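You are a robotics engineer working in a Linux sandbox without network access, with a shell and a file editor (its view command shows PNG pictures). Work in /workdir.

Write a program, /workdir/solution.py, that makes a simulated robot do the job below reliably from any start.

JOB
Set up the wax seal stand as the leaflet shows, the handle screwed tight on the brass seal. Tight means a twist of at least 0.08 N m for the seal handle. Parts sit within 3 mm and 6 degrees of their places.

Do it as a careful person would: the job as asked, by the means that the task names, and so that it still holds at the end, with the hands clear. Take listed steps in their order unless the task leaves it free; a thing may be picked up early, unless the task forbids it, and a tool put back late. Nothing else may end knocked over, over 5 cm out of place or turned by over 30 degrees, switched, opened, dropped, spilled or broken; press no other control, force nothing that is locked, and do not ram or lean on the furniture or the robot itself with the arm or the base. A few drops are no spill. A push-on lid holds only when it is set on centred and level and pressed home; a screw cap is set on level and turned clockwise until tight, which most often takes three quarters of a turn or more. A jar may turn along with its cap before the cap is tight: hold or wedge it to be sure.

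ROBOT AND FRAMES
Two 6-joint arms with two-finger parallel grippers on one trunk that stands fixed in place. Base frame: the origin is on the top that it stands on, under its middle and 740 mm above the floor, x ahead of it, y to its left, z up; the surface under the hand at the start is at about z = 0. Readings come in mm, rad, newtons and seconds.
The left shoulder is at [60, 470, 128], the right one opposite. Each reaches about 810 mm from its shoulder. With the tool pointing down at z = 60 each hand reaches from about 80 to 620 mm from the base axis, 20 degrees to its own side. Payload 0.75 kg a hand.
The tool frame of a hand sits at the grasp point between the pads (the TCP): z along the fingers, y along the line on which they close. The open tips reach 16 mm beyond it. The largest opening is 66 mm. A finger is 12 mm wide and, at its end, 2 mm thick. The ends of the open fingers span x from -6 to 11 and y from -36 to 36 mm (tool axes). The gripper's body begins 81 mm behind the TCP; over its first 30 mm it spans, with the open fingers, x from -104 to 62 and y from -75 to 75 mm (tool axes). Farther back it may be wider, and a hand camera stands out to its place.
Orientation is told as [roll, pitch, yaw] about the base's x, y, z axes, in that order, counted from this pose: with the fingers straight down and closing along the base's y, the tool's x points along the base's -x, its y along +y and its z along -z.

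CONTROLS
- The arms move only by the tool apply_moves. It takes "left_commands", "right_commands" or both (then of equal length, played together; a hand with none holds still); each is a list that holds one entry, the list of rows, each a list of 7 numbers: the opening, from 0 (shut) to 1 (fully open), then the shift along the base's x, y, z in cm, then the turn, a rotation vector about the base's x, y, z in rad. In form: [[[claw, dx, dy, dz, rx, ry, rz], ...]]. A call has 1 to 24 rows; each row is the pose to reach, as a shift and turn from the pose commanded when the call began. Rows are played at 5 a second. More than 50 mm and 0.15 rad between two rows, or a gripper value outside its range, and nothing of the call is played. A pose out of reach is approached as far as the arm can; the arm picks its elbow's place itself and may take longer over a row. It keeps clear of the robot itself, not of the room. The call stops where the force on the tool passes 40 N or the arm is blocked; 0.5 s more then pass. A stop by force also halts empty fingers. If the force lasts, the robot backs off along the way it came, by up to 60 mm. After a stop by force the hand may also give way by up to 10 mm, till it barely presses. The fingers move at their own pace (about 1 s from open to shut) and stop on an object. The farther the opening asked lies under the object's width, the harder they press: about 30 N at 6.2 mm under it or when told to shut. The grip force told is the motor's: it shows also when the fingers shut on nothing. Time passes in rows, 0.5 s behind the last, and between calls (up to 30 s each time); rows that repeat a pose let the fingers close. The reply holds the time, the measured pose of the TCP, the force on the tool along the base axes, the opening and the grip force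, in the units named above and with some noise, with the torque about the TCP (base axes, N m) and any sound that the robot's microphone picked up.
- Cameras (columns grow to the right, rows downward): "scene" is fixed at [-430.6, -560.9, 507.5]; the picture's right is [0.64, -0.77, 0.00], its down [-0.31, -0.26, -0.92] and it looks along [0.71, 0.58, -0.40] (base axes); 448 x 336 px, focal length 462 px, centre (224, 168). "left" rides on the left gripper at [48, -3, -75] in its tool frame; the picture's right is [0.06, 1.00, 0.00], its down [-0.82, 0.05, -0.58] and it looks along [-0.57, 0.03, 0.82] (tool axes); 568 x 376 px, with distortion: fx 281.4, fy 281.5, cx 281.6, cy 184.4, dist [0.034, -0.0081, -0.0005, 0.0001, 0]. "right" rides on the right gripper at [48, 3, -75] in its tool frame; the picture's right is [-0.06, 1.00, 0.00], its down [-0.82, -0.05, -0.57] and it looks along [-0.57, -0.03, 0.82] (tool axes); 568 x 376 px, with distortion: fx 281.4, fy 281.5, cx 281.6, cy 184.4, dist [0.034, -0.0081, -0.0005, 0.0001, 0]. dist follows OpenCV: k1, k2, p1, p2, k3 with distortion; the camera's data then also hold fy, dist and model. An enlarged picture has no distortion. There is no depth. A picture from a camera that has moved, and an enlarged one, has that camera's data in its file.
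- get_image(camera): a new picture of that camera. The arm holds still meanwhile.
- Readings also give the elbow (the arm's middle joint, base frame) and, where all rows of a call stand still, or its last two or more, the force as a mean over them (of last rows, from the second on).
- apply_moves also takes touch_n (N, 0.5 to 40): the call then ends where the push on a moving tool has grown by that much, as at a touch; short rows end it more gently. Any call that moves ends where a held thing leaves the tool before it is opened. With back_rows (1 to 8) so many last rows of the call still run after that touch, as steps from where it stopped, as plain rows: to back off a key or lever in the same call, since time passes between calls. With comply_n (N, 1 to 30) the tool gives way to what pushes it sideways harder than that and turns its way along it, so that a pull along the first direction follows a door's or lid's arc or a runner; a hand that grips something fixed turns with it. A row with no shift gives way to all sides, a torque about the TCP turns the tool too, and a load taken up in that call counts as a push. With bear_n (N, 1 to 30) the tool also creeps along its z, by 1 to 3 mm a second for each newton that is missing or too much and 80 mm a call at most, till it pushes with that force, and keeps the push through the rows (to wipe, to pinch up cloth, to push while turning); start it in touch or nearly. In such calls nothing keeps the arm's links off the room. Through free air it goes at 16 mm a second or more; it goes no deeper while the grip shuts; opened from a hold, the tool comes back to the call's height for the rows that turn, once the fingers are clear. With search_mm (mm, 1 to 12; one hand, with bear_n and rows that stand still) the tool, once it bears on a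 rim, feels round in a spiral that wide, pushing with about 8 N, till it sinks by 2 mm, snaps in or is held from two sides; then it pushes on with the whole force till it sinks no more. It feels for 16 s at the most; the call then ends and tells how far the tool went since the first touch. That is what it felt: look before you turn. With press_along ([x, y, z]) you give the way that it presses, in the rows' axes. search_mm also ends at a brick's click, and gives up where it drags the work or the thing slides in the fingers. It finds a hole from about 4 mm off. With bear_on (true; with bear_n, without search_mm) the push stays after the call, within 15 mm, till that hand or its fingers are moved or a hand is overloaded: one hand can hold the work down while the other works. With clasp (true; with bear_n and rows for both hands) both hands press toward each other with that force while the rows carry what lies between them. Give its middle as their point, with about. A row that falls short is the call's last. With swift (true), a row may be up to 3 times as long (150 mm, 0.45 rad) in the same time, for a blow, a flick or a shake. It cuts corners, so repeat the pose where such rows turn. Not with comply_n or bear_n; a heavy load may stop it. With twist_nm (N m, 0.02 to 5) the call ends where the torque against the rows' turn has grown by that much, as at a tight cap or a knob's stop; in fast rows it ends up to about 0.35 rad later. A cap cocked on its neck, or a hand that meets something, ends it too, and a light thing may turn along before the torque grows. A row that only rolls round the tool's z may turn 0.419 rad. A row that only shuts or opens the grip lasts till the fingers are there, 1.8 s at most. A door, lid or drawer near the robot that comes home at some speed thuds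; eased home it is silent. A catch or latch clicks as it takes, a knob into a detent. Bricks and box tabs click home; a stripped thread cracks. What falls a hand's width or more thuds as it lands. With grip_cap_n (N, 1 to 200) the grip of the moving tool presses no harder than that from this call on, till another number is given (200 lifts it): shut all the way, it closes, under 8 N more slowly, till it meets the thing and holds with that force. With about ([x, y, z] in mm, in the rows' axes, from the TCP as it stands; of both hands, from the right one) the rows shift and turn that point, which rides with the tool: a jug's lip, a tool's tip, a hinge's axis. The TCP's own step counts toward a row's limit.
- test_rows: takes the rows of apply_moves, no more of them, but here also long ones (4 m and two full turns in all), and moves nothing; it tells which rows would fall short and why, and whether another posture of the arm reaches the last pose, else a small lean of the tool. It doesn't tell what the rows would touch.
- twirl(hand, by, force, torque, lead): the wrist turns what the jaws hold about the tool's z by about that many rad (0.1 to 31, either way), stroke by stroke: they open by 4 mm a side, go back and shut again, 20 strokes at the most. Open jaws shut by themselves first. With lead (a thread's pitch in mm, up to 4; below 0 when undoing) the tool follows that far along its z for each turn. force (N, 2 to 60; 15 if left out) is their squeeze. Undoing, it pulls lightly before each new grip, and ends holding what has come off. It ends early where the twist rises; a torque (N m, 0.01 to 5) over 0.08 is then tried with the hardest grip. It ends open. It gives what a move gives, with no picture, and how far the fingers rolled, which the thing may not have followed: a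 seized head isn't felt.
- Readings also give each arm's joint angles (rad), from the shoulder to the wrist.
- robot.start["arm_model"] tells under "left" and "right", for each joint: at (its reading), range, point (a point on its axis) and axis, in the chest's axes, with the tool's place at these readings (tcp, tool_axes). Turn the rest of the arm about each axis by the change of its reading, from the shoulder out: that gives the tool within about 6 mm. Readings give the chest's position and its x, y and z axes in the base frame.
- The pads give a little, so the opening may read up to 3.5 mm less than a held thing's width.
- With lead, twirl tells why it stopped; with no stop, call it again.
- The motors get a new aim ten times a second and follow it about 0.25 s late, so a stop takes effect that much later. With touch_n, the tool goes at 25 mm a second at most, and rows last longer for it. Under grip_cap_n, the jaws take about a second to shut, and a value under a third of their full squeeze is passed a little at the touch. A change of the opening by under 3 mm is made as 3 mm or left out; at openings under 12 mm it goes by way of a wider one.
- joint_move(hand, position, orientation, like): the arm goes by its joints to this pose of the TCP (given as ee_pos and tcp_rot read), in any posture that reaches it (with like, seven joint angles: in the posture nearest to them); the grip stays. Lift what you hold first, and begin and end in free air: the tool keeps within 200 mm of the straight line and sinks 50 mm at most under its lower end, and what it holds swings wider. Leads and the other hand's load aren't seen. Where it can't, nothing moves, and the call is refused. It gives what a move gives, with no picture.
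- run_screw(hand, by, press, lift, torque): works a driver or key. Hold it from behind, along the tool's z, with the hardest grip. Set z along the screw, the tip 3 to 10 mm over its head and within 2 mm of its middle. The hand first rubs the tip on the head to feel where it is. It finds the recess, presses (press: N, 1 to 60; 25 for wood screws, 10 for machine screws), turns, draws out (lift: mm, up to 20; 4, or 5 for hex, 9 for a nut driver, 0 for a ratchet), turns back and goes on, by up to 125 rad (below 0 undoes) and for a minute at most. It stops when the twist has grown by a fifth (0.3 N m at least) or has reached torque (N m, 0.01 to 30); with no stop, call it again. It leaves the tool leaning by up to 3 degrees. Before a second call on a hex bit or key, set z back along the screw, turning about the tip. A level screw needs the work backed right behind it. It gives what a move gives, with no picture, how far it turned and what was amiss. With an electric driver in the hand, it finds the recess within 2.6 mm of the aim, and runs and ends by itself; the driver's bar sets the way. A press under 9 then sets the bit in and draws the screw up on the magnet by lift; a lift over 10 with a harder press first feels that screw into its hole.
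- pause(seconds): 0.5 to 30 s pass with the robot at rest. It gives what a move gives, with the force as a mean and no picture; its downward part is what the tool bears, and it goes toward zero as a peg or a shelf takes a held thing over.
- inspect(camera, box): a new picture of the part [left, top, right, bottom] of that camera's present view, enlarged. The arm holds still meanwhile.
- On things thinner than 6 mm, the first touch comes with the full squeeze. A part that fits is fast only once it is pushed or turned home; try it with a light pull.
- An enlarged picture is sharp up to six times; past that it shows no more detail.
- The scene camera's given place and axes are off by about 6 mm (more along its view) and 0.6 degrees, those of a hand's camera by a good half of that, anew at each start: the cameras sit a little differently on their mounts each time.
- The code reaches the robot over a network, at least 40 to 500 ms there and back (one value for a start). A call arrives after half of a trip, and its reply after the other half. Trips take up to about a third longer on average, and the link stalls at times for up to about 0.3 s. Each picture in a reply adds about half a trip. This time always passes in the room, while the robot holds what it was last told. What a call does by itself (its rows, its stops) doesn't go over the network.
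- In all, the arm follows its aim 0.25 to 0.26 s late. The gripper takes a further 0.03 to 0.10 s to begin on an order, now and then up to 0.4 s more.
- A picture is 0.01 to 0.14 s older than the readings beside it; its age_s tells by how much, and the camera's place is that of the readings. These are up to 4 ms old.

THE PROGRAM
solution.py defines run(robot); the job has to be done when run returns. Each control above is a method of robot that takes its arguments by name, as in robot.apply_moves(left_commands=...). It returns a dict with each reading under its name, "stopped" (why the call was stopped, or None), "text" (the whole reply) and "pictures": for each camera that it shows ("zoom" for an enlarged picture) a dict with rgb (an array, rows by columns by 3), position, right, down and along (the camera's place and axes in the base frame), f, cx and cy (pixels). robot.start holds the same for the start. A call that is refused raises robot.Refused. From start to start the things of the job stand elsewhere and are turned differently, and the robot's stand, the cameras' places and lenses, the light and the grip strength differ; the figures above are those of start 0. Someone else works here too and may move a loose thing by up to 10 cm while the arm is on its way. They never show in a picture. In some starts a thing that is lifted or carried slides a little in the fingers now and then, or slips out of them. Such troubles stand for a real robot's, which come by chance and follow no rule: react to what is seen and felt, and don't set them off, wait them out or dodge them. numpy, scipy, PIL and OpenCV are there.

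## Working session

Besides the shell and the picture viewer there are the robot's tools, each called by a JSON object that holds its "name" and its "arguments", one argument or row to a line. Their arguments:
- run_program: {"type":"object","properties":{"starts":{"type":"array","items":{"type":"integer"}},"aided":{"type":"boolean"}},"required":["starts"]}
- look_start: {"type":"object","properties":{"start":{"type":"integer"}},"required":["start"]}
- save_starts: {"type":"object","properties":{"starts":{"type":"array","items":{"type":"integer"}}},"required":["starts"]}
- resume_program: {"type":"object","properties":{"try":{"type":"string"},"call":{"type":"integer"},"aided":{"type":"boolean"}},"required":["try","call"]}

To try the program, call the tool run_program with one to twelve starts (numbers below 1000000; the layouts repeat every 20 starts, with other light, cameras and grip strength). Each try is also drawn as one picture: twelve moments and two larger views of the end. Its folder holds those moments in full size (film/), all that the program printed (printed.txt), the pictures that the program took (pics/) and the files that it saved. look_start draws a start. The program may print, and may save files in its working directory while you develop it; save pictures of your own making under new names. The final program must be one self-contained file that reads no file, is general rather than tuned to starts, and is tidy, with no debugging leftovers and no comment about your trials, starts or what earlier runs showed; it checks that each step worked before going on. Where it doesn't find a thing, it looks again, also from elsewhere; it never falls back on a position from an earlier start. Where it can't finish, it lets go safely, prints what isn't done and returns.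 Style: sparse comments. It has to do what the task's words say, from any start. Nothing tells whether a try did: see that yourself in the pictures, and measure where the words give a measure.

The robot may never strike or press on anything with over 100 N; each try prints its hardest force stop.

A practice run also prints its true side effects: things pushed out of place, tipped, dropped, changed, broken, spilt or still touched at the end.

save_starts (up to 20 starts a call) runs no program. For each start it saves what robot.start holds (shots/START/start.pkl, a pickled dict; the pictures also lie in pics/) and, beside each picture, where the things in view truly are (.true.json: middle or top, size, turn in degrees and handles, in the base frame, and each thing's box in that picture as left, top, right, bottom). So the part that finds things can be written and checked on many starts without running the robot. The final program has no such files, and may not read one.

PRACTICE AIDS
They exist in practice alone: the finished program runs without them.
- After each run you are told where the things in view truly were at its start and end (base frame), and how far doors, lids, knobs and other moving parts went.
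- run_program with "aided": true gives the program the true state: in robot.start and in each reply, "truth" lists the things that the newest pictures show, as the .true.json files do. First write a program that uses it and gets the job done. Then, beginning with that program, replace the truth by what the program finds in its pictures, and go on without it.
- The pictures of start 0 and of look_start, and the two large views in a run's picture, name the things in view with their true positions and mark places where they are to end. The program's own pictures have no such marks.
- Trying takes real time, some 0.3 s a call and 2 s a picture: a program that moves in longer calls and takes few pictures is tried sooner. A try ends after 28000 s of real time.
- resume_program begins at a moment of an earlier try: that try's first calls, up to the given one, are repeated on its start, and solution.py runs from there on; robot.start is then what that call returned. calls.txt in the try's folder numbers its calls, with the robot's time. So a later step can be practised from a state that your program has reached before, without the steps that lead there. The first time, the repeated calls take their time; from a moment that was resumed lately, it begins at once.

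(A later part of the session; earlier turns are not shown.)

```bash
cd /workdir && cat src/d_parts.py src/e_room.py
```

```text
# How far a part may lie from a guess: shifts in mm, turns in rad.
LOOSE = [10, 10, 4, 0.15, 0.15, 0.3]
# How far off an outline its edge is sought, round by round.
REACHES = np.array([9, 8, 6, 5, 4, 3, 2, 1.4, 1, 0.7, 0.5])
FREE_MAT = np.array([0, -180, MAT_Z])


def ring(radius, z, at=(0, 0), count=32):
    a = np.arange(count) * 2 * np.pi / count
    return np.c_[at[0] + radius * np.cos(a), at[1] + radius * np.sin(a), np.full(count, float(z))]


def turned(*profile, at=(0, 0), count=32):
    return np.concatenate([ring(radius, z, at, count) for radius, z in profile])


def square(half, z):
    return np.array([[half, half, z], [-half, half, z], [-half, -half, z], [half, -half, z]], float)


def outward(loop):
    normals = unit((np.roll(loop, -1, 0) - loop)[:, ::-1] * [1, -1])
    return normals * np.sign(((loop - loop.mean(0)) * normals).sum())


def beyond(uv, loop):
    """How far the points lie outside a convex loop."""
    return ((uv[:, None] - loop) * outward(loop)).sum(-1).max(1)


def find_edges(view, uv, normals, colours, reach):
    """Offset along each normal to the likeliest edge, its clearness, and whether the colour ends there."""
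    step = max(0.5, reach / 25)
    t = np.arange(-reach - 4 * step, reach + 4.1 * step, step)
    line = uv[:, None] + normals[:, None] * t[:, None]
    beside = normals[:, None, ::-1] * [1.5, -1.5]
    tones = sum(view.sample(view.tones, line + k * beside) for k in (-1, 0, 1)) / 3
    slope = norm(tones[:, 3:] - tones[:, :-3])
    own = np.take_along_axis(view.pick(view.colours, line), colours[:, None, None], 2)[..., 0]
    ends = cv2.blur(own[:, :-7] - own[:, 7:], (3, 1))
    left, here, right = slope[:, 1:-3], slope[:, 2:-2], slope[:, 3:-1]
    t = t[3:-4] + step / 2
    score = np.minimum(here, 1.5 + 0.1 * here) * (0.3 + np.maximum(ends, -0.2)) * np.exp(-1.5 * (t / reach) ** 2)
    score *= (here >= left) & (here >= right) & view.shows(line[:, 3:-4])
    best = np.arange(len(uv)), score.argmax(1)
    shift = 0.5 * (left - right)[best] / np.minimum((left - 2 * here + right)[best], -1e-6)
    return t[best[1]] + step * shift, np.minimum(here[best], 1) * (score[best] > 0), ends[best]


def tilt(pose):
    return angle(pose.R[..., 2], Z)


class Shape:
    """Convex pieces and rims (closed lines on its top or bottom), each with the colour inside it."""

    def __init__(self, pieces, rims=(), counts=lambda points: True, window=()):
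        self.pieces, self.rims, self.counts, self.window = pieces, list(rims), counts, window
        self.points = np.concatenate([points for points, _ in pieces or rims])
        inner = [points + share * (np.roll(points, len(points) * k // 4, 0) - points)
                 for points, _ in pieces for share, k in ((0.25, 1), (0.5, 1), (0.75, 1), (0.3, 2), (0.5, 2))]
        self.body = np.concatenate([self.points] + inner)
        self.middle = (self.points.min(0) + self.points.max(0)) / 2

    def outline(self, view, pose, count=160):
        """Points of the shape on its outlines in the view, their normals there, and the colours inside."""
        loops = []
        for points, colour in self.pieces:
            uv = view.project(pose(points))
            hull = cv2.convexHull(uv.astype(np.float32), returnPoints=False)[:, 0]
            loops.append((points[hull], uv[hull], colour))
        depths = [norm(pose(points).mean(0) - view.cam.p) for points, _ in self.pieces]
        height = (view.cam.p - pose(self.middle[None])[0]) @ pose.R[:, 2]
        loops += [(points, view.project(pose(points)), colour) for points, colour in self.rims
                  if (height > 20 if points[0, 2] >= self.middle[2] else height < -20)]
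        sides = [norm(np.roll(uv, -1, 0) - uv) + 1e-6 for _, uv, _ in loops]
        normals = [outward(uv) for _, uv, _ in loops]
        spacing, found = sum(side.sum() for side in sides) / count, []
        for k, (points, uv, colour) in enumerate(loops):
            ends = np.cumsum(sides[k])
            s = np.arange(spacing / 2, ends[-1], spacing)
            j = np.searchsorted(ends, s)
            back = ((ends[j] - s) / sides[k][j])[:, None]
            points = points[j] * back + np.roll(points, -1, 0)[j] * (1 - back)
            uv = view.project(pose(points))
            keep = view.shows(uv) & self.counts(view.frame(pose(points)))
            if k < len(self.pieces):
                free = [beyond(uv, loops[i][1]) > 1 for i, (_, other) in enumerate(self.pieces)
                        if i != k and (other == colour or depths[i] < depths[k])]
                through = [beyond(uv, view.project(pose(rim))) < -1.5 for rim in self.window]
                keep &= np.all(free, 0) | (np.all(through, 0) if through else False)
            found.append(np.c_[points, normals[k][j], np.full(len(j), colour)][keep])
        found = np.concatenate(found)
        return found[:, :3], found[:, 3:5], found[:, 5].astype(int)

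    def fit(self, views, guess, sd, wide=5, fine=0.7, resting=False):
        """The pose that lays the outlines on the pictures' edges, and the share of them that it explains."""
        pose, hold = guess, np.diag(1 / np.array(sd, float) ** 2)
        start = guess(self.middle[None])[0]
        for reach in REACHES[(REACHES <= wide) & (REACHES >= fine)]:
            middle = pose(self.middle[None])[0]
            info, pull = hold.copy(), hold @ np.r_[start - middle, pose.to(guess)[3:]]
            hits = total = 0
            for view in views:
                points, normals, colours = self.outline(view, pose)
                if len(points) < 8:
                    continue
                points = pose(points)
                uv, scale = view.project(points), view.f / norm(middle - view.cam.p)
                pixels = max(reach * scale, 2)
                miss, clear, ends = find_edges(view, uv, normals, colours, pixels)
                g = np.stack([((view.project(points + 0.01 * e) - uv) * normals).sum(1) * 100 for e in np.eye(3)], 1)
                J = np.c_[g, np.cross(points - middle, g)]
                w = clear * (0.5 + np.maximum(ends, 0)) / (1 + (2 * miss / pixels) ** 2) ** 2
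                w /= 4 * (0.5 + (0.1 * pixels) ** 2 + (0.15 * scale) ** 2)
                info, pull = info + (J.T * w) @ J, pull + (J.T * w) @ miss
                hits += (clear * (0.6 + 0.4 * (ends > 0.25)) * (np.abs(miss) < 0.6 + 0.3 * scale)).sum()
                total += len(miss)
            if resting:
                points = pose(self.body)
                lowest, above = points[(points[:, 2] - ground_level(points, 1.5)).argmin()], self.lowest(pose)
                J = np.r_[Z, np.cross(lowest - middle, Z)]
                w = 4 / (1 + (above / (reach if above > 0 else max(reach, 4))) ** 2) ** 2
                info, pull = info + w * np.outer(J, J), pull - w * J * above
            step = np.linalg.solve(info, pull)
            pose = Pose(middle + step[:3], rot(step[3:])) @ Pose(pose.p - middle, pose.R)
        return pose, hits / (total + 20)


class Rest:
    """A way in which a part can lie, pitched by so many degrees with a point of its axis over the origin.

    It is spotted from afar by its `blob`: colour, radius and height. The ends of a `long` one
    may lie at different heights.
    """

    def __init__(self, pitch, blob, yaws, over=0, long=False, roll=0):
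        self.pose = Pose(R=rot(Y * pitch * DEG) @ rot(Z * roll * DEG)) @ Pose(-Z * over)
        self.blob, self.yaws, self.long = blob, yaws, long


class Part(Shape):
    """A loose part. It looks the same after a turn of `repeat` degrees about its axis; a `mark` tells its top."""

    def __init__(self, name, pieces, rims, repeat, rests, window=(), mark=None):
        super().__init__(pieces, rims, lambda points: STAND.distance(points) > 0.3, window)
        self.name, self.repeat, self.rests, self.mark = name, repeat * DEG, rests, mark

    def lowest(self, poses, margin=1.5):
        """Height of the lowest point over the ground."""
        points = poses(self.body)
        return (points[..., 2] - ground_level(points, margin)).min(-1)

    def dropped(self, poses):
        return poses.moved(np.multiply.outer(-self.lowest(poses), Z))

    def laid(self, rest, spot, yaw):
        """The pose in which it settles at this spot."""
        pitches = np.arange(-12, 21, 2) if rest.long else np.zeros(1)
        poses = Pose([*spot, 0], rot(Z * yaw * DEG)) @ Pose(np.outer(0 * pitches, Z), rot(np.outer(pitches * DEG, Y)))
        poses = self.dropped(poses @ rest.pose)
        return poses[poses(self.middle[None])[:, 0, 2].argmin()]

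    def on_mat(self, rests):
        return [self.laid(rest, FREE_MAT[:2], 0) for rest in rests]

    def rolled(self, pose):
        """The same pose of a part that does not stand level, with its x axis pointing downmost."""
        if abs(pose.R[2, 2]) > 0.99 or self is SPOON:
            return pose
        roll = np.arctan2(-pose.R[2, 1], -pose.R[2, 0])
        return pose @ Pose(R=rot(Z * self.repeat * np.round(roll / self.repeat)))

    def guesses(self, rest, spot):
        """Poses in which it could lie with its blob over this spot."""
        poses = [self.laid(rest, spot, yaw) for yaw in rest.yaws]
        for middle, half in ((MAT_MID, MAT_HALF), (0, STAND_HALF)):
            beyond = np.abs(spot - middle) - half
            k = beyond.argmax()
            if abs(beyond[k] - 3) < 12 and not rest.long:
                tip = np.cross(Z, np.eye(3)[k] * np.sign(spot - middle)[k]) * 20 * DEG
                poses += [self.dropped(pose.moved(turn=tip)) for pose in poses]
        return poses

    def spots(self, rest, views, count):
        """Places where the views show a blob of its colour and size."""
        colour, radius, height = rest.blob
        cells = np.moveaxis(np.mgrid[-400:201:2.5, -440:441:2.5], 0, -1)
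        points = np.concatenate([cells, ground_level(cells)[..., None] + height], -1)
        sums, weights = np.zeros((2,) + cells.shape[:2])
        for view in views:
            uv, ray = view.project(points), points - view.cam.p
            w = view.shows(uv) * (ray[..., 2] / norm(ray)) ** 4 * (300 / np.maximum(norm(ray), 200)) ** 2
            sums, weights = sums + w * view.pick(view.colours[..., colour], uv), weights + w
        seen = sums / (weights + 0.05) * (np.abs(cells) > STAND_HALF).any(-1) ** (colour == PALE)
        r = norm(np.moveaxis(np.mgrid[-16:17, -16:17], 0, -1)) * 2.5
        inside, around = r <= radius, (r > radius + 3) & (r < radius + 11)
        score = cv2.filter2D(seen, -1, inside / inside.sum() - 1.5 * around / around.sum())
        peaks = (score >= cv2.dilate(score, np.ones((9, 9)))) & (score > 0.1)
        return cells[peaks][np.argsort(-score[peaks])[:count]]

    def tint(self, views, pose):
        """How well the colours within its outline agree."""
        sums = count = 0
        for view in views:
            for points, colour in self.pieces + self.rims[:1]:
                uv = view.project(pose(0.3 * points.mean(0) + 0.7 * points)[::max(len(points) // 12, 1)])
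                seen = view.pick(view.colours, uv[view.shows(uv)])
                glare = 0.25 * seen[:, PALE] * (colour in (GOLD, COPPER))
                shade = 0.25 * seen[:, GREY] * (colour == PALE and abs(pose.R[2, 2]) < 0.5)
                sums, count = sums + (seen[:, colour] + glare + shade).sum(), count + len(seen)
        return sums / (count + 3)

    def apart(self, a, b):
        """How far its shape in one pose stands off that in the other."""
        return norm(a(self.points)[:, None] - b(self.points)).min(1).max()

    def shown(self, view, pose):
        return view.shows(view.project(pose(self.points))).mean()

    def best_views(self, views, pose, count):
        worth = [self.shown(view, pose) ** 2 * view.f / norm(view.cam.p - pose.p) for view in views]
        return [views[k] for k in np.argsort(worth)[::-1][:count] if worth[k] > 0.4 * max(worth)]

    def follow(self, views, guess, sd=LOOSE, wide=5, fine=0.7):
        """Its pose near the guess, level if it seems to lie so, and how well that fits."""
        pose, share = self.fit(views, guess, sd, wide, fine, resting=True)
        pose = self.rolled(pose)
        for rest in self.rests:
            up = pose.R @ rest.pose.R[2]
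            if not rest.long and angle(up, Z) < 16 * DEG:
                middle, turn = pose(self.middle[None])[0], unit(np.cross(up, Z)) * angle(up, Z)
                level = self.dropped(Pose(middle, rot(turn)) @ pose.moved(-middle))
                borne = ground_level(middle, 2) >= ground_level(level(self.points), 1.5).max()
                if borne and abs(level.p[2] - pose.p[2]) < 4:
                    flat = self.fit(views, level, [5, 5, 0.1, 0.002, 0.002, 0.2], 3)
                    pose, share = flat if flat[1] > share - 0.12 else (pose, share)
                break
        share *= np.interp(self.lowest(pose, 6), [-7, -4], [0.5, 1])
        return pose, share * min(0.3 + 3 * self.tint(views, pose), 1) * self.marked(views, pose)

    def marked(self, views, pose):
        """How far the enlarged views bear out that its top is where the pose has it."""
        return self.mark([view for view in views if view.f > 500], pose) if self.mark else 1

    def measure(self, views, guess):
        """Its pose in close views. Unless it clearly lies the usual way up, all others are tried."""
        fits = [self.follow(views, guess)]
        pose, share = fits[0]
        if share < 0.62 or angle(pose.R @ self.rests[0].pose.R[2], Z) > 35 * DEG:
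            middle, dice = pose(self.middle[None])[0], np.random.default_rng(0)
            for rest in self.rests:
                for yaw in np.arange(0, 360, 12) * DEG:
                    R = rot(dice.normal(0, [0.2, 0.2, 0.01])) @ rot(Z * yaw) @ rest.pose.R
                    other = self.dropped(Pose(middle + dice.normal(0, 2, 3), R) @ Pose(-self.middle))
                    other, score = self.follow(views, other, [10, 10, 6, 0.3, 0.3, 0.3], 8)
                    fits.append((other, score - 0.04))
        pose, share = best_fit(fits)
        if self is STOVE and abs(pose.R[2, 2]) > 0.9:
            pose = pose @ stove_turn([view.within(pose) for view in views])
        return pose, share

    def gripped(self, views, guess, fresh):
        """Its pose between the fingers, in views within the tool. It takes a clearly better fit to show a slide."""
        def score(fit):
            return fit[1] * self.marked(views, fit[0])

        if self is STOVE:
            guess = guess @ stove_turn([view.within(guess) for view in views])
        slack = np.array([1.5, 0.5, 1.5, 0.03, 0.1, 0.05])
        hold, share = self.fit(views, guess, slack if fresh else slack * ([0.15] * 5 + [0.7]), 3, 0.5)
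        if self is SPOON:
            roll, share = spoon_roll([view.within(hold) for view in views])
            hold = hold @ roll
        slides = [(Pose(Z * down, rot(Y * turn * DEG)) @ guess, slack * [2, 1, 2, 1, 1, 1], 4)
                  for down in (-3, 0, 4, 8, 12) for turn in range(-16, 17, 8)]
        slides.append((guess, slack * [5, 2, 5, 2, 3, 2], 9))
        for starts, doubt, gain in (([(guess, slack, 3)], 0.8, 0.08), (slides, 0.62, 0.12)):
            so_far = score((hold, share))
            if so_far < doubt:
                slid = max((self.fit(views, *start, 0.5) for start in starts), key=score)
                hold, share = slid if score(slid) > so_far + gain else (hold, share)
        return hold, share

    def swung(self, view, hold):
        """Its pose between the fingers, however far it has swung about them or slid along itself."""
        pad, along = np.array([3, 0, 10]), np.eye(3)[np.ptp(self.points, axis=0).argmax()]
        guesses = [Pose(pad, rot(Y * turn * DEG)) @ hold.moved(-pad) @ Pose(along * slide)
                   for turn in range(0, 360, 15) for slide in range(-48, 49, 12)]
        fits = [self.fit([view], guess, [6, 1, 6, 0.1, 0.2, 0.1], 8) for guess in guesses]
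        return best_fit((pose, share * min(0.3 + 3 * self.tint([view], pose), 1)) for pose, share in fits)

    def find_at(self, views, rest, spot):
        guesses = self.guesses(rest, spot)
        near = self.best_views(views, guesses[0], 3)
        guesses.sort(key=lambda pose: -self.tint(near, pose))
        fits = [self.follow(near, guess, LOOSE, 8, 1) for guess in guesses[:3 if rest.long else 6]]
        return best_fit(fits)

    def find(self, views, toppled=False):
        """Its likeliest pose in the views, or None, and the share of its outline that fits."""
        fits = [(None, 0)]
        for rest in self.rests if toppled else self.rests[:1]:
            spots = self.spots(rest, views, 4)
            for spot in list(spots) + [spot + step for spot in spots[:2] for step in ring(8, 0, count=5)[:, :2]]:
                fits.append(self.find_at(views, rest, spot))
                if fits[-1][1] > 0.55:
                    break
        return best_fit(fits)


def shows_wick(view, face):
    scale, shade = view.f / norm(view.cam.p - face.p), np.log(view.rgb.mean(2) + 10)
    dots = np.abs(cv2.GaussianBlur(shade, (0, 0), 0.35 * scale) - cv2.GaussianBlur(shade, (0, 0), 0.9 * scale))
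    inner = view.pick(dots, view.project(face(turned(*[(r / 2, z) for r in range(1, 6) for z in (15, 17)]))))
    outer = view.pick(dots, view.project(face(turned(*[(r, 15) for r in range(6, 13)]))))
    return inner.max() > 4 * np.percentile(outer, 90) + 0.012


def wick_mark(views, pose):
    """The wick shows as a dot on the tea light's top, and there is none on its bottom."""
    verdicts = []
    for view in views:
        side = unit(view.cam.p - pose.p - 8 * pose.R[:, 2]) @ pose.R[:, 2]
        if abs(side) > 0.2:
            face = pose if side > 0 else pose @ Pose(Z * 16, rot(X * np.pi))
            verdicts.append(1 if shows_wick(view, face) == (side > 0) else 0.3)
    return max(verdicts, default=1 if tilt(pose) < 45 * DEG else 0.96)


def stud_mark(views, pose):
    views = [view for view in views if angle(view.cam.p - pose.p, pose.R[:, 2]) < 65 * DEG]
    if not views:
        return 1 if tilt(pose) < 45 * DEG else 0.88
    return min(0.3 + 2.5 * STUD.fit(views, pose, [0.5] * 3 + [0.01] * 3, 1, 0.5)[1], 1)


def spoon_roll(views):
    """How the spoon has rolled about its round grip, in views within its supposed pose."""
    guesses = [Pose(R=rot(X * roll * DEG)) for roll in (0, -7, 7)]
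    return best_fit(SPOON.fit(views, guess, [0.3, 0.5, 0.3, 0.1, 0.01, 0.01], 3, 0.5) for guess in guesses)


def stove_turn(views):
    """How the stove is turned about its axis, by where its legs show, in views within its supposed pose."""
    turns = Pose(np.zeros((90, 3)), rot(np.outer(np.arange(-45, 45) * DEG, Z)))
    legs, score = turns(turned(*[(25.5, z) for z in range(2, 40, 2)], count=4)), 0
    for view in views:
        ray, uv = legs - view.cam.p, view.project(legs)
        radii = np.array([norm((legs + ray * ((z - legs[..., 2:]) / ray[..., 2:]))[..., :2]) for z in (41, 53)])
        free = ((radii > 31).all(0) | (radii < 13).all(0) | (view.cam.p[2] < 0)) & view.shows(uv)
        left, right = (view.sample(view.tones, view.project(legs + k * unit(np.cross(ray, Z)))) for k in (-4, 4))
        middle = view.sample(view.tones, uv)
        bar = np.sqrt(np.clip(((middle - left) * (middle - right)).sum(-1), 0, 4))
        score += (bar * (0.3 + view.pick(view.colours, uv)[..., COPPER]) * free).sum(1)
    score = sum(np.roll(score, k) for k in range(-2, 3)) / 5
    best = score.argmax()
    clear = score[best] > max(1.8 * np.roll(score, -best)[10:-9].max(), 6)
    return turns[best] if clear and abs(best - 45) > 2 else Pose()


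STUD = Shape([(turned((4, 17.5), (4, 24), (3, 25)), GOLD)], [(ring(3, 25), GOLD)])
LEGS = 25.5 * np.array([[1, 0], [0, 1], [-1, 0], [0, -1]])
SQUARE_POCKET = np.array([0, -68, 0])
TEA_LIGHT = Part(
    "tea light", [(turned((18, 0), (19.05, 1.25), (19.05, 15.9)), PALE)],
    [(ring(19.1, 15.9), PALE), (ring(18, 0), PALE), (ring(19.05, 1.4), PALE)], 1,
    [Rest(0, (PALE, 18, 16), [0]), Rest(180, (PALE, 18, 16), [0]), Rest(90, (PALE, 13, 25), range(0, 360, 15), 8)],
    mark=wick_mark)
# Upside down, it rests on its wax rather than on the cup's thin rim.
TEA_LIGHT.body[:, 2] = np.minimum(TEA_LIGHT.body[:, 2], 15)
STOVE = Part(
    "stove", [(turned((29.05, 41), (29.05, 53)), COPPER)]
    + [(turned((1.8, 0.2), (2.42, 1.2), (2.42, 41), at=at, count=12), COPPER) for at in LEGS],
    [(ring(29.05, 53), COPPER), (ring(15, 53), DARK)], 90,
    [Rest(0, (COPPER, 28, 53), range(0, 90, 15)), Rest(180, (COPPER, 28, 12), range(0, 90, 15)),
     Rest(78, (COPPER, 18, 32), range(0, 360, 10), 45, True, 45)], window=[ring(15, 53), ring(15, 48)])
SPOON = Part(
    "spoon", [(turned((9.9, -12.8), (15.6, -6.4), (17.6, 0)), GOLD),
              (turned((1.6, 19), (1.6, 45), count=12)[:, [2, 0, 1]], GOLD),
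              (turned((4.8, 45), (6.25, 49), (6.25, 101), (3.8, 105))[:, [2, 0, 1]], BROWN)],
    [(ring(15.8, 0), WAX)], 360,
    [Rest(0, (WAX, 15, 14), range(0, 360, 5), 0, True), Rest(180, (GOLD, 16, 8), range(0, 360, 5), 0, True)])
SEAL = Part(
    "seal", [(np.r_[square(11, 0), square(12.05, 1), square(12.05, 17)], GOLD),
             (turned((4, 17), (4, 24), (3, 25)), GOLD)],
    [(square(12.05, 17), GOLD)], 90,
    [Rest(0, (GOLD, 13, 14), [0, 30, 60]), Rest(90, (GOLD, 13, 16), range(0, 360, 20), 10),
     Rest(139, (GOLD, 13, 16), range(0, 360, 20), 9)], mark=stud_mark)
HANDLE = Part(
    "handle", [(turned((8, 0), (8, 12)), GOLD), (turned((8.45, 12), (6.7, 28.4)), BROWN),
               (turned((7, 28.4), (13, 46), (13, 62), (7, 69)), BROWN)], [(ring(7, 69), BROWN)], 1,
    [Rest(90, (BROWN, 13, 13), range(0, 360, 10), 51, True), Rest(0, (BROWN, 13, 55), [0])])
PARTS = [TEA_LIGHT, STOVE, SPOON, SEAL, HANDLE]
STAND_TOP = Shape([], [(ring(3.1, STAND_Z, at, 16), DARK) for at in LEGS]
                  + [(ring(19.65, STAND_Z), GREY), (square(12.5, STAND_Z) + SQUARE_POCKET, GREY),
                     (square(1, STAND_Z) * [*STAND_HALF, 1], PALE)])
FINGERTIPS = Shape([(points, DARK) for points in finger_points(FULL_OPENING, FINGER[[0, 3]])],
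                   counts=lambda points: points[:, 2] > -6)


class Block:
    """An obstacle: a box whose edges along its own z are rounded."""

    def __init__(self, middle, half, rounding=0.0, R=np.eye(3)):
        self.pose, self.half, self.rounding = Pose(middle, R), np.array(half, float), rounding

    def at(self, pose):
        pose = pose @ self.pose
        return Block(pose.p, self.half, self.rounding, pose.R)

    def distance(self, points):
        d = np.abs((points - self.pose.p) @ self.pose.R) - self.half
        flat = d[..., :2] + self.rounding
        side = norm(np.maximum(flat, 0)) + np.minimum(flat.max(-1), 0) - self.rounding
        return np.hypot(np.maximum(side, 0), np.maximum(d[..., 2], 0)) + np.minimum(np.maximum(side, d[..., 2]), 0)


def drum(middle, radius, half_length, R=np.eye(3)):
    return Block(middle, [radius, radius, half_length], radius, R)


GROUND = [Block([0, 0, -100], [2000, 2000, 100]), Block([*MAT_MID, 0], [*MAT_HALF, MAT_Z])]
STAND = Block([0, 0, 0], [*STAND_HALF, STAND_Z])
FORK = [drum([0, 78, 50], 5, 25), Block([0, 78, 80], [11, 4, 7])]
PEG_AND_REST = [drum([-28, -218, 9], 4.5, 10), Block([-56, 234, 10], [14, 5, 10])]
# The leaflet leans back from its foot. As long as no part lies there, all room behind the mat is kept out of.
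LEAFLET = Block([150, 0, 140], [150, 230, 170]).at(Pose(-4 * X, rot(Y * 23 * DEG)))
REAR = Block([150, 0, 140], [150, 600, 170]).at(Pose(160 * X, rot(Y * 23 * DEG)))
# The trunk and the shoulders, in the base frame.
ROBOT = [drum([8, 0, 0], 52, 58), drum([8, 0, 0], 36, 120), drum([-15, 0, 0], 35, 500)]
ROBOT += [drum([60, y, 0], radius, height) for y in (470, -470) for radius, height in ((105, 40), (75, 170))]
# How far an arm may lean out past its own base; there is a wall on the right.
ELBOW_ROOM = {"left": 120, "right": 55}
LOW_PARTS = Block([0, 0, 0], [600, 600, 36])
BULK = {TEA_LIGHT: [drum([0, 0, 8], 19, 8)],
        STOVE: [drum([0, 0, 26.5], 29, 26.5)],
        SPOON: [drum([0, 0, -6], 17.6, 6.5), Block([30, 0, 0], [16, 2, 2]),
                drum([75, 0, 0], 6.3, 30, rot(Y * 90 * DEG))],
        SEAL: [Block([0, 0, 8.5], [12, 12, 8.5]), drum([0, 0, 21], 4, 4)],
        HANDLE: [drum([0, 0, 18], 8, 18), drum([0, 0, 52], 13, 17)]}


def ground_level(points, margin=0.0):
    """Height of table, mat, stand or pocket under the points; the margin shrinks what is raised."""
    xy = points[..., :2]
    on_mat, on_stand = (np.abs(xy - MAT_MID) < MAT_HALF - margin).all(-1), (np.abs(xy) < STAND_HALF - margin).all(-1)
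    in_pocket = (norm(xy) < 19.65 + margin) | (np.abs(xy - SQUARE_POCKET[:2]) < 12.5 + margin).all(-1)
    return np.select([in_pocket, on_stand, on_mat], [POCKET_Z, STAND_Z, MAT_Z], 0.0)


def find_leaflet(views):
    """The room that the leaflet takes, by where the bare table is seen to end behind the mat."""
    options = np.mgrid[144:270:2, -12:13].reshape(2, -1).T
    feet = Pose(options[:, :1] * X, rot(options[:, 1:] * DEG * Z))
    line, steps, seen = np.outer(np.arange(-400, 401, 10), Y), 0, 0.5
    for view in views:
        before, behind = (view.project(feet(line + X * k)) for k in (-4, 5))
        shown, wood = view.shows(before) & view.shows(behind), view.colours[..., WOOD]
        steps, seen = steps + shown * (view.pick(wood, before) - view.pick(wood, behind)), seen + shown
    score = cv2.blur(steps / seen, (43, 1), borderType=cv2.BORDER_CONSTANT)
    foot, middle = np.unravel_index(score.argmax(), score.shape)
    return LEAFLET.at(feet[foot] @ Pose(line[middle])) if score.max() > 0.5 else REAR


def gap(points, blocks):
    return reduce(np.minimum, (block.distance(points) for block in blocks))


def hand_balls(width):
    fingers = np.concatenate(finger_points(width))
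    return np.r_[np.c_[fingers, np.zeros(len(fingers))], BODY]


def arm_balls(arm, q):
    """Middles of balls along the forearm and the hand, for keeping the arms apart."""
    tool, _, joints = arm.chain(q)
    elbow, wrist = joints[..., 2, :], joints[..., 4, :]
    forearm = np.stack([elbow + (wrist - elbow) * k for k in (0, 0.25, 0.5, 0.75)], -2)
    return arm.base()(forearm), arm.base()(tool(np.r_[BODY[:, :3], [[0, 0, -45], [0, 0, -10]]]))


def spare_reach(q):
    """How much farther the arm could stretch."""
    return 606 * (1 - np.cos((q[..., 2] - STRAIGHT) / 2))


def shoulder_gap(arm, q):
    """About how far the hand stays from where the robot would stop it short of its own shoulder."""
    foot = drum(arm.points[1] * [1, 1, 0], 112, 66)
    return (foot.distance(arm.chain(q)[0](np.outer([0, -45, -95], Z))) - [38, 61, 79]).min(-1)


def clearance(arm, q, blocks, width, other=None, load=None):
    """Least gap between the arm (with a load of points in the tool's frame) and its surroundings."""
    balls = hand_balls(width)
    if load is not None:
        balls = np.r_[balls, np.c_[load, np.zeros(len(load))]]
    forearm, hand = arm_balls(arm, q)
    mine = np.concatenate([forearm, hand], -2)
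    beyond_base = arm.sign * (mine[..., 1] - arm.base()(arm.points)[1, 1])
    least = np.min([(gap(arm.tool(q)(balls[:, :3]), blocks) - balls[:, 3]).min(-1),
                    gap(forearm, blocks).min(-1) - 45, ELBOW_ROOM[arm.side] - beyond_base.max(-1)], axis=0)
    if other is not None:
        theirs = np.concatenate(arm_balls(other, other.q))
        least = np.minimum(least, norm(mine[..., None, :] - theirs).min((-1, -2)) - 100)
    return least
```

```bash
cd /workdir && sed -n 1,345p src/f_job.py
```

```text
class Fitting:
    """How a part is held and where it goes.

    It is `width` wide between the fingers. The `seating` grasps put it in place, the `turning` ones
    only lay it elsewhere or another way up. It meets its seat `entry` above its goal, with this much
    `slack`, and any of the `turns` about the vertical will do there. It is aimed `drop` above its goal.
    """

    def __init__(self, width, seating, turning, goal, entry, slack, turns, drop=0.0):
        self.width, self.entry, self.slack, self.drop = width, entry, slack, drop
        self.seating = len(seating)
        self.grasps = Pose.stack([grasp for grasp, _ in seating + turning])
        self.costs = np.array([cost for _, cost in seating + turning])
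        self.goals = Pose.stack([goal.moved(turn=Z * turn * DEG) for turn in turns])


def grasps_at(spot, depth, yaws, leans, cost=0, level=True, pad=3.0, roll=0):
    """Grasps with the fingertips that deep beyond the spot, each with its cost; `level` ones should not lean."""
    found = [(rot(X * roll * DEG) @ facing(yaw * DEG, lean * DEG), cost + level * (lean / 12) ** 2)
             for yaw in yaws for lean in leans]
    return [(Pose(spot - axes @ [pad, 0, FINGER[0, 0] - depth], axes), cost) for axes, cost in found]


def turning_grasps(spot, depth, yaws, leans, cost=0):
    return grasps_at(spot, depth, yaws, [side * lean for lean in leans for side in (1, -1)], cost, False)


def gripped_width(part, grasp):
    """The handle is thinner at its ferrule."""
    return 16 if part is HANDLE and grasp(Z[None] * 10)[0, 2] < 30 else FITTINGS[part].width


LEANS, AROUND, SQUARELY = range(-24, 25, 12), range(0, 360, 20), range(0, 360, 90)
SEAL_HOME = SQUARE_POCKET + Z * POCKET_Z
# The thread's length, the turn of one stroke, and the twist aimed at beyond the wrist's friction.
THREAD, STROKE, TIGHT = 5.0, 2.5, 0.15
FITTINGS = {
    TEA_LIGHT: Fitting(
        38, grasps_at(Z * 10, 4.8, AROUND, LEANS) + grasps_at(Z * 12, 4, AROUND, LEANS, 4),
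        turning_grasps(Z * 8.5, 4.5, [0, 180], [36, 45, 54, 90, 126, 135, 144])
        + grasps_at(Z * 4, 4, range(0, 360, 45), [180], level=False),
        Pose(Z * POCKET_Z), 7, 0.55, range(0, 360, 40), 2.5),
    STOVE: Fitting(
        58, grasps_at(Z * 47, 17, SQUARELY, LEANS)
        + grasps_at(Z * 47, 17, [yaw for yaw in range(0, 360, 15) if yaw % 90], LEANS, 1),
        turning_grasps(Z * 47, 12, range(0, 360, 15), [42])
        + turning_grasps(Z * 45, 4.5, range(45, 360, 90), [80, 122, 134, 180]),
        Pose(Z * POCKET_Z), 7, 0.55, SQUARELY),
    SPOON: Fitting(
        12.5, [grasp for x, cost in ((56, 0), (50, 1), (63, 2), (94, 8))
               for grasp in grasps_at(X * x, 6, [180], range(-30, 31, 6), cost)],
        [grasp for x in (56, 70, 82, 95) for roll in (0, -18, 18)
         for grasp in grasps_at(X * x, 6 - abs(roll) / 7, [0, 180], LEANS, x / 20, roll=roll)]
        + [grasp for x in (66, 80) for grasp in turning_grasps(X * x, 4, [0, 180], [122, 130, 138, 160, 180])],
        Pose([0, 0, 82.3], rot(Z * 90 * DEG)), 11, 0.7, [0]),
    SEAL: Fitting(
        24, grasps_at(Z * 10, 5.3, SQUARELY, LEANS) + grasps_at(Z * 12, 4, SQUARELY, LEANS, 6),
        turning_grasps(Z * 9, 5, SQUARELY, [35, 45, 55, 90, 115, 135]),
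        Pose(SEAL_HOME), 7, 0.5, SQUARELY, 3),
    HANDLE: Fitting(
        26, grasps_at(Z * 54, 14, range(0, 360, 30), [0], pad=0),
        grasps_at(Z * 54, 10, [0, 180], [-108, -96, -84, -72, -66, -60, -54, -48, -42, 50, 72, 90, 108], level=False)
        + grasps_at(Z * 54, 6, [-20, 20, 160, 200], [-108, -90, -72, -54, 72, 90, 108], 2, level=False)
        + grasps_at(Z * 7, 5, [0, 180], range(-126, -53, 12), 12, level=False),
        Pose(SEAL_HOME + Z * (17 + THREAD)), 3, 0.6, range(0, 360, 30)),
}
# An overturned spoon is stood on its bowl like this, and falls the right way up.
STEEP = Rest(-64, None, [])
# Height of the first lift, height in the end, and share of the way toward free air.
WAYS_OUT = [(0, 0, 0), (47, 47, 0), (60, 60, 0), (74, 74, 0), (100, 100, 0), (47, 74, 0.4), (74, 74, 0.4),
            (130, 130, 0), (47, 105, 0.7), (105, 105, 0.4), (105, 105, 0.9), (150, 150, 0.6)]
# Points that the left hand looks at (x, y, yaw of the view); the right hand mirrors them.
SURVEY = [(80, 220, 20), (-100, 230, 170), (-80, 70, 120), (90, 50, 40)]
LOOKOUTS = [(-60, 200, 80), (80, 170, 80), (-90, 60, 60), (90, 40, 110), (-20, 330, 90), (-170, 170, 110),
            (-270, 220, 110), (120, 330, 20), (-150, 300, 130), (170, 140, 30)]
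SPARE_SPOTS = [(x, side * y) for side in (1, -1) for x, y in ((-40, 160), (20, 200), (75, 150), (90, 45))]


def backed(pose, distance):
    """The pose drawn back along its own z."""
    return pose @ Pose(-Z * distance)


class Job:
    def __init__(self, robot):
        self.troubles = Trouble, ValueError, robot.Refused
        self.arms = [Arm(robot, "left"), Arm(robot, "right")]
        self.places, self.seated = {}, {}
        self.surveyed = self.tight = False
        self.stand = Pose()
        self.leaflet = self.rear = REAR
        self.held = self.hold = self.carrier = None
        self.failures = {part: np.zeros((2, 1, len(FITTINGS[part].costs))) for part in PARTS}
        self.choice, self.vain_searches = None, 0

    # Moving about

    def other(self, arm):
        return self.arms[arm is self.arms[0]]

    def room(self, arm, without=None):
        blocks = GROUND + [STAND, self.leaflet, self.rear] + FORK + PEG_AND_REST
        blocks += [block.at(arm.base()) for block in ROBOT]
        return blocks + [block.at(pose) for part, pose in self.places.items() if part is not without
                         for block in BULK[part]]

    def airspace(self, arm):
        """What to pass over, wherever the loose parts may have been put meanwhile."""
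        blocks = self.room(arm, self.held) + [LOW_PARTS]
        if STOVE not in self.seated and self.held is not STOVE:
            middle = self.places[STOVE].p * [1, 1, 0] if STOVE in self.places else np.zeros(3)
            blocks.append(drum(middle, 130 if STOVE in self.places else 600, 62))
        return blocks

    def ways_out(self, arm, q, blocks, load):
        """Joint waypoints that lift the hand and draw it toward free air, each way with its clearance."""
        tool, balls, ways = arm.tool(q), hand_balls(arm.width), []
        lowest = (tool(balls[:, :3])[:, 2] - balls[:, 3]).min()
        lowest = lowest if load is None else min(lowest, tool(load)[:, 2].min())
        inward, steps = (np.array([-10, arm.sign * 130, 0]) - tool.p) * [1, 1, 0], np.arange(1, 5)[:, None] / 4
        for first, level, pull in WAYS_OUT:
            lift, end = Z * max(first - lowest, 0), Z * max(level - lowest, 0) + pull * inward
            shifts = np.r_[steps * lift, lift + steps * (end - lift)]
            qs, ok = arm.solve(Pose(tool.p + shifts, np.broadcast_to(tool.R, (8, 3, 3))), q)
            if ok.all():
                least = clearance(arm, qs[3:], blocks, arm.width, self.other(arm), load).min()
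                ways.append((qs, min(least, spare_reach(qs).min() - 5)))
        return [way for way in ways if way[1] > 2]

    def route(self, arm, start, goal):
        """Legs of joint waypoints that lift the hand, swing it over and lower it, or None."""
        load = self.hold(self.held.points[::3]) if self.held and arm is self.carrier else None
        blocks, best = self.airspace(arm), (0, None)
        outs, backs = (self.ways_out(arm, q, blocks, load) for q in (start, goal))
        for i, k in sorted(np.ndindex(len(outs), len(backs)), key=lambda pair: sum(pair) + max(pair)):
            (out, first), (back, last) = outs[i], backs[k]
            if min(first, last) > best[0] + 2:
                swing = clearance(arm, np.linspace(out[-1], back[-1], 30), blocks, arm.width, self.other(arm), load)
                least = min(first, last, swing.min())
                if least > best[0] + 2:
                    best = least, [out, back[-1:], np.r_[back[::-1], [goal]]]
                if least > 9:
                    break
        return best[1]

    def travel(self, arm, goal):
        legs = self.route(arm, arm.q, goal)
        if legs is None:
            via = arm.solve(arm.base() @ Pose([290, arm.sign * 160, 200], facing(-arm.sign)))[0]
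            via[5] = (arm.q[5] + goal[5]) / 2
            first, second = self.route(arm, arm.q, via), self.route(arm, via, goal)
            if first is None or second is None:
                raise Blocked("there is no free way for the %s arm" % arm.side)
            legs = first + second
        for leg in legs:
            if np.abs(leg[-1] - arm.q).max() > 0.02:
                steps = [q for q, before in zip(leg, np.r_[[arm.q], leg]) if np.abs(q - before).max() > 1e-3]
                check(arm.follow(steps, 20 if self.held else 30))

    def park(self, arm):
        if np.abs(arm.parked() - arm.q).max() > 0.1:
            self.travel(arm, arm.parked())

    def aim(self, arm, point, distance, yaw, slant):
        """Points the hand's camera at the point, as nearly from the given side and slant as it can."""
        self.park(self.other(arm))
        options = np.array(list(product(range(0, 360, 15), range(-30, 31, 15), (1, 1.25))))
        axes = rot(Z * options[:, :1] * DEG) @ rot(Y * options[:, 1:2] * DEG) @ DOWN
        cams = Pose(0 * options, axes) @ arm.camera_mount()
        sight = cams.R @ unit(np.array([0, -0.28, 1]))
        q, ok = arm.solve(Pose(point - sight * distance * options[:, 2:] - cams.p, axes))
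        ok &= (clearance(arm, q, self.airspace(arm), FULL_OPENING, self.other(arm)) > 14) & (spare_reach(q) > 22)
        cost = np.abs(angle(sight, -Z) / DEG - slant) / 10 + np.abs((options[:, 0] - yaw + 180) % 360 - 180) / 40
        cost += 3 * options[:, 2] + 4 * np.maximum(np.abs(q[:, 0]) - 1.8, 0)
        for goal in q[ok][np.argsort(cost[ok])[:5]]:
            with suppress(Blocked):
                self.travel(arm, goal)
                return arm.fix(arm.look())
        return None

    # Finding things

    def find_mat(self, arm):
        check(self.other(arm).follow([self.other(arm).parked()]))
        for x, y, z, yaw, lean in ((250, 170, 210, 60, 20), (230, 190, 170, 75, 25), (280, 200, 240, 90, 25),
                                   (220, 170, 190, 30, 25), (260, 170, 150, 90, 5)):
            pose = arm.base() @ Pose([x, arm.sign * y, z], facing(-arm.sign * yaw * DEG, lean * DEG))
            check(arm.follow([arm.solve(pose)[0]]))
            view = arm.look()
            view.grey = arm.grey = first_cast(view)
            read, fix = view.cam, fix_on_mat(view, True, True)
            view.cam = fix[0] if fix else read
            offset = stand_offset(view) if fix else None
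            if offset is not None:
                arm.cal[18:20] = arm.cal_mean[18:20] = arm.cal[18:20] + (view.cam.p - offset - read.p)[:2]
                arm.fixes.append((view.q, view.cam.moved(-offset), fix[1]))
                arm.calibrate()
                return view
        raise Lost("the mat was not found")

    def survey(self):
        first = [self.find_mat(arm) for arm in self.arms]
        views = []
        for arm, view in zip(self.arms, first):
            own = [view] + [self.aim(arm, [x, arm.sign * y, 10], 290, -arm.sign * yaw, 15) for x, y, yaw in SURVEY]
            more = (self.aim(arm, [x, arm.sign * y, 10], 290, -arm.sign * yaw, 15) for x, y, yaw in LOOKOUTS[::-1])
            own = [view for view in own if view]
            while not arm.find_fingers(own):
                own.append(next(filter(None, more), None))
                if own[-1] is None:
                    raise Lost("the fingertips were not found in the %s camera" % arm.side)
            for view in own:
                arm.place_view(view)
            views += own
        self.leaflet, self.surveyed = find_leaflet(views), True
        for part in PARTS:
            pose, share = part.find(views)
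            if share > 0.45:
                self.places[part] = pose
        for part in PARTS:
            if part not in self.places:
                with suppress(Lost):
                    self.search(part)

    def search(self, part, near=None):
        """Looks all over the table for a part, beginning where it was last."""
        self.places.pop(part, None)
        spots = [(x, side * y, -side * yaw) for x, y, yaw in LOOKOUTS for side in (1, -1)]
        if near is not None:
            spots = [(*near[:2], -np.sign(near[1]) * 90)] + sorted(spots, key=lambda spot: norm(spot[:2] - near[:2]))
        for x, y, yaw in spots:
            arm = self.arms[int(y < 0)]
            view = self.aim(arm, [x, y, 10], 270, yaw + 50 * self.vain_searches, 22)
            pose, share = part.find([view], True) if view else (None, 0)
            if share > 0.33:
                pose, close = part.measure([view, arm.zoom(view, pose(part.points))], pose)
                if close > 0.3 and max(share, close) > 0.5:
                    self.places[part] = pose
                    return
        self.vain_searches += 1
        raise Lost("the %s was not found" % part.name)

    def notice(self, arm, view):
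        """Takes note of loose parts that the view shows in new places. Returns whether there are any."""
        moved = False
        for part, pose in list(self.places.items()):
            if part in self.seated or part is self.held:
                continue
            now, share = part.follow([view], pose) if part.shown(view, pose) > 0.5 else (None, 0)
            if share < 0.6:
                now, share = best_fit([(now, share), part.find([view])])
            if share > 0.55 and part.shown(view, now) > 0.6 and part.apart(now, pose) > 5:
                self.places[part] = part.measure([view, arm.zoom(view, now(part.points))], now)[0]
                moved |= part.apart(self.places[part], pose) > 5
        return moved

    # Planning

    def efforts(self, arm, part, places, grasps):
        """Joint angles and effort (infinite where it cannot be done) for each place with each grasp."""
        tools = places[:, None] @ grasps
        qs, efforts = np.zeros(tools.p.shape[:2] + (6,)), np.full(tools.p.shape[:2], np.inf)
        index = np.argwhere((tools.R[..., 2, 2] < -0.24) & (np.abs(tools.R[..., 2, 1]) < 0.5))
        if len(index) == 0:
            return qs, efforts
        blocks, width = self.room(arm, part), min(FITTINGS[part].width + 8, FULL_OPENING)
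        raised = [block for block in blocks if block not in GROUND + [STAND]]
        q, (bend, least) = None, np.full((2, len(index)), np.inf)
        for back, lift in ((0, 0), (45, 0), (0, 45)):
            near, ok = arm.solve(backed(tools[tuple(index.T)], back).moved(Z * lift), q)
            if not ok.any():
                return qs, efforts
            index, q, near = index[ok], (near if q is None else q)[ok], near[ok]
            bend = np.minimum(bend[ok], near[:, 2])
            least = np.minimum(least[ok], clearance(arm, near, raised, width) - 0.08 * (back + lift))
        least = np.minimum(least, clearance(arm, q, GROUND + [STAND], width) * 3 + 3)
        limit = np.minimum(q - arm.limits[:, 0], arm.limits[:, 1] - q).min(-1)
        effort = 0.15 / np.maximum(limit, 0.05) + 8 / np.maximum(least, 0.5) + 0.25 / np.maximum(bend - 0.45, 0.05) ** 2
        effort += q[:, 3] ** 2 + 0.3 / q[:, 4] + 8 * tools.R[(*index.T, 2, 1)] ** 2
        effort += 2 * np.maximum(20 - shoulder_gap(arm, q), 0)
        qs[tuple(index.T)], efforts[tuple(index.T)] = q, np.where(least > 1, effort, np.inf)
        return qs, efforts

    def spare_places(self, part, lying):
        """Poses in which the part could be put down on free parts of the mat, lying in one of these ways."""
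        lying = [pose.moved(-pose(part.middle[None])[0] * [1, 1, 0]) for pose in lying]
        poses = Pose.stack([Pose([*spot, 0], rot(Z * yaw * DEG)) @ pose
                            for spot in SPARE_SPOTS for yaw in range(0, 360, 30) for pose in lying])
        points = poses(part.points[::3])
        blocks = [block for block in self.room(self.arms[0], part) if block not in GROUND]
        return poses[(gap(points, blocks).min(-1) > 20) & (ground_level(points, 5) > 0).all(-1)]

    def plan(self, part):
        """The next move on the part's easiest way to its seat (arm, grasp, place, whether it is the last), or None."""
        def either_arm(places, grasps):
            return (np.array(column) for column in zip(*[self.efforts(arm, part, places, grasps) for arm in self.arms]))

        fitting = FITTINGS[part]
        q_start, start = either_arm(Pose.stack([self.places[part]]), fitting.grasps)
        start += 5 * self.failures[part]
        overturned = part is SPOON and tilt(self.places[part]) > 90 * DEG
        if overturned:
            places = self.spare_places(part, part.on_mat([STEEP]))
            q_end, end = either_arm(places, fitting.grasps)
        else:
            places = fitting.goals
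            q_end, end = either_arm(self.stand @ places.moved(Z * fitting.drop), fitting.grasps[:fitting.seating])
        best, spare = (np.inf, None), None
        for moves in range(1, 5):
            count = end.shape[2]
            swing = np.abs(q_end - q_start[:, :, :count]).sum(-1)
            total = start[..., :count] + fitting.costs[:count] + end + 0.3 * swing
            side, place, grasp = np.unravel_index(total.argmin(), total.shape)
            if total.min() < best[0]:
                last = moves == 1 and not overturned
                best = total.min(), (self.arms[side], fitting.grasps[grasp], places[place], last)
                self.choice = part, (side, 0, grasp)
            if best[0] < 16 * moves or not np.isfinite(start).any():
                break
            if spare is None:
                places = self.spare_places(part, part.on_mat(part.rests))
                q_end, spare = either_arm(places, fitting.grasps)
            onward = (spare[..., :count] + fitting.costs[:count] + end.min(1, keepdims=True)).min((0, 2))
            end = spare + onward[:, None] + 6
        return best[1]

    # Taking parts

    def reach_for(self, part):
        """Brings a hand over the part, measuring it from two sides. Returns the plan for it."""
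        for _ in range(7):
            if part not in self.places:
                self.search(part)
            plan = self.plan(part)
            if not plan and self.rear is REAR and self.places[part].p[0] > 100:
                self.rear = REAR.at(Pose(100 * X))
                plan = self.plan(part)
            arm = plan[0] if plan else self.arms[int(self.places[part].p[1] < 0)]
            if arm.opening < FULL_OPENING:
                check(arm.grip(FULL_OPENING))
            pose = self.places[part]
            middle, sight = pose(part.middle[None])[0], (pose @ plan[1]).R @ -X if plan else X
            yaw = np.arctan2(sight[1], sight[0]) / DEG
```

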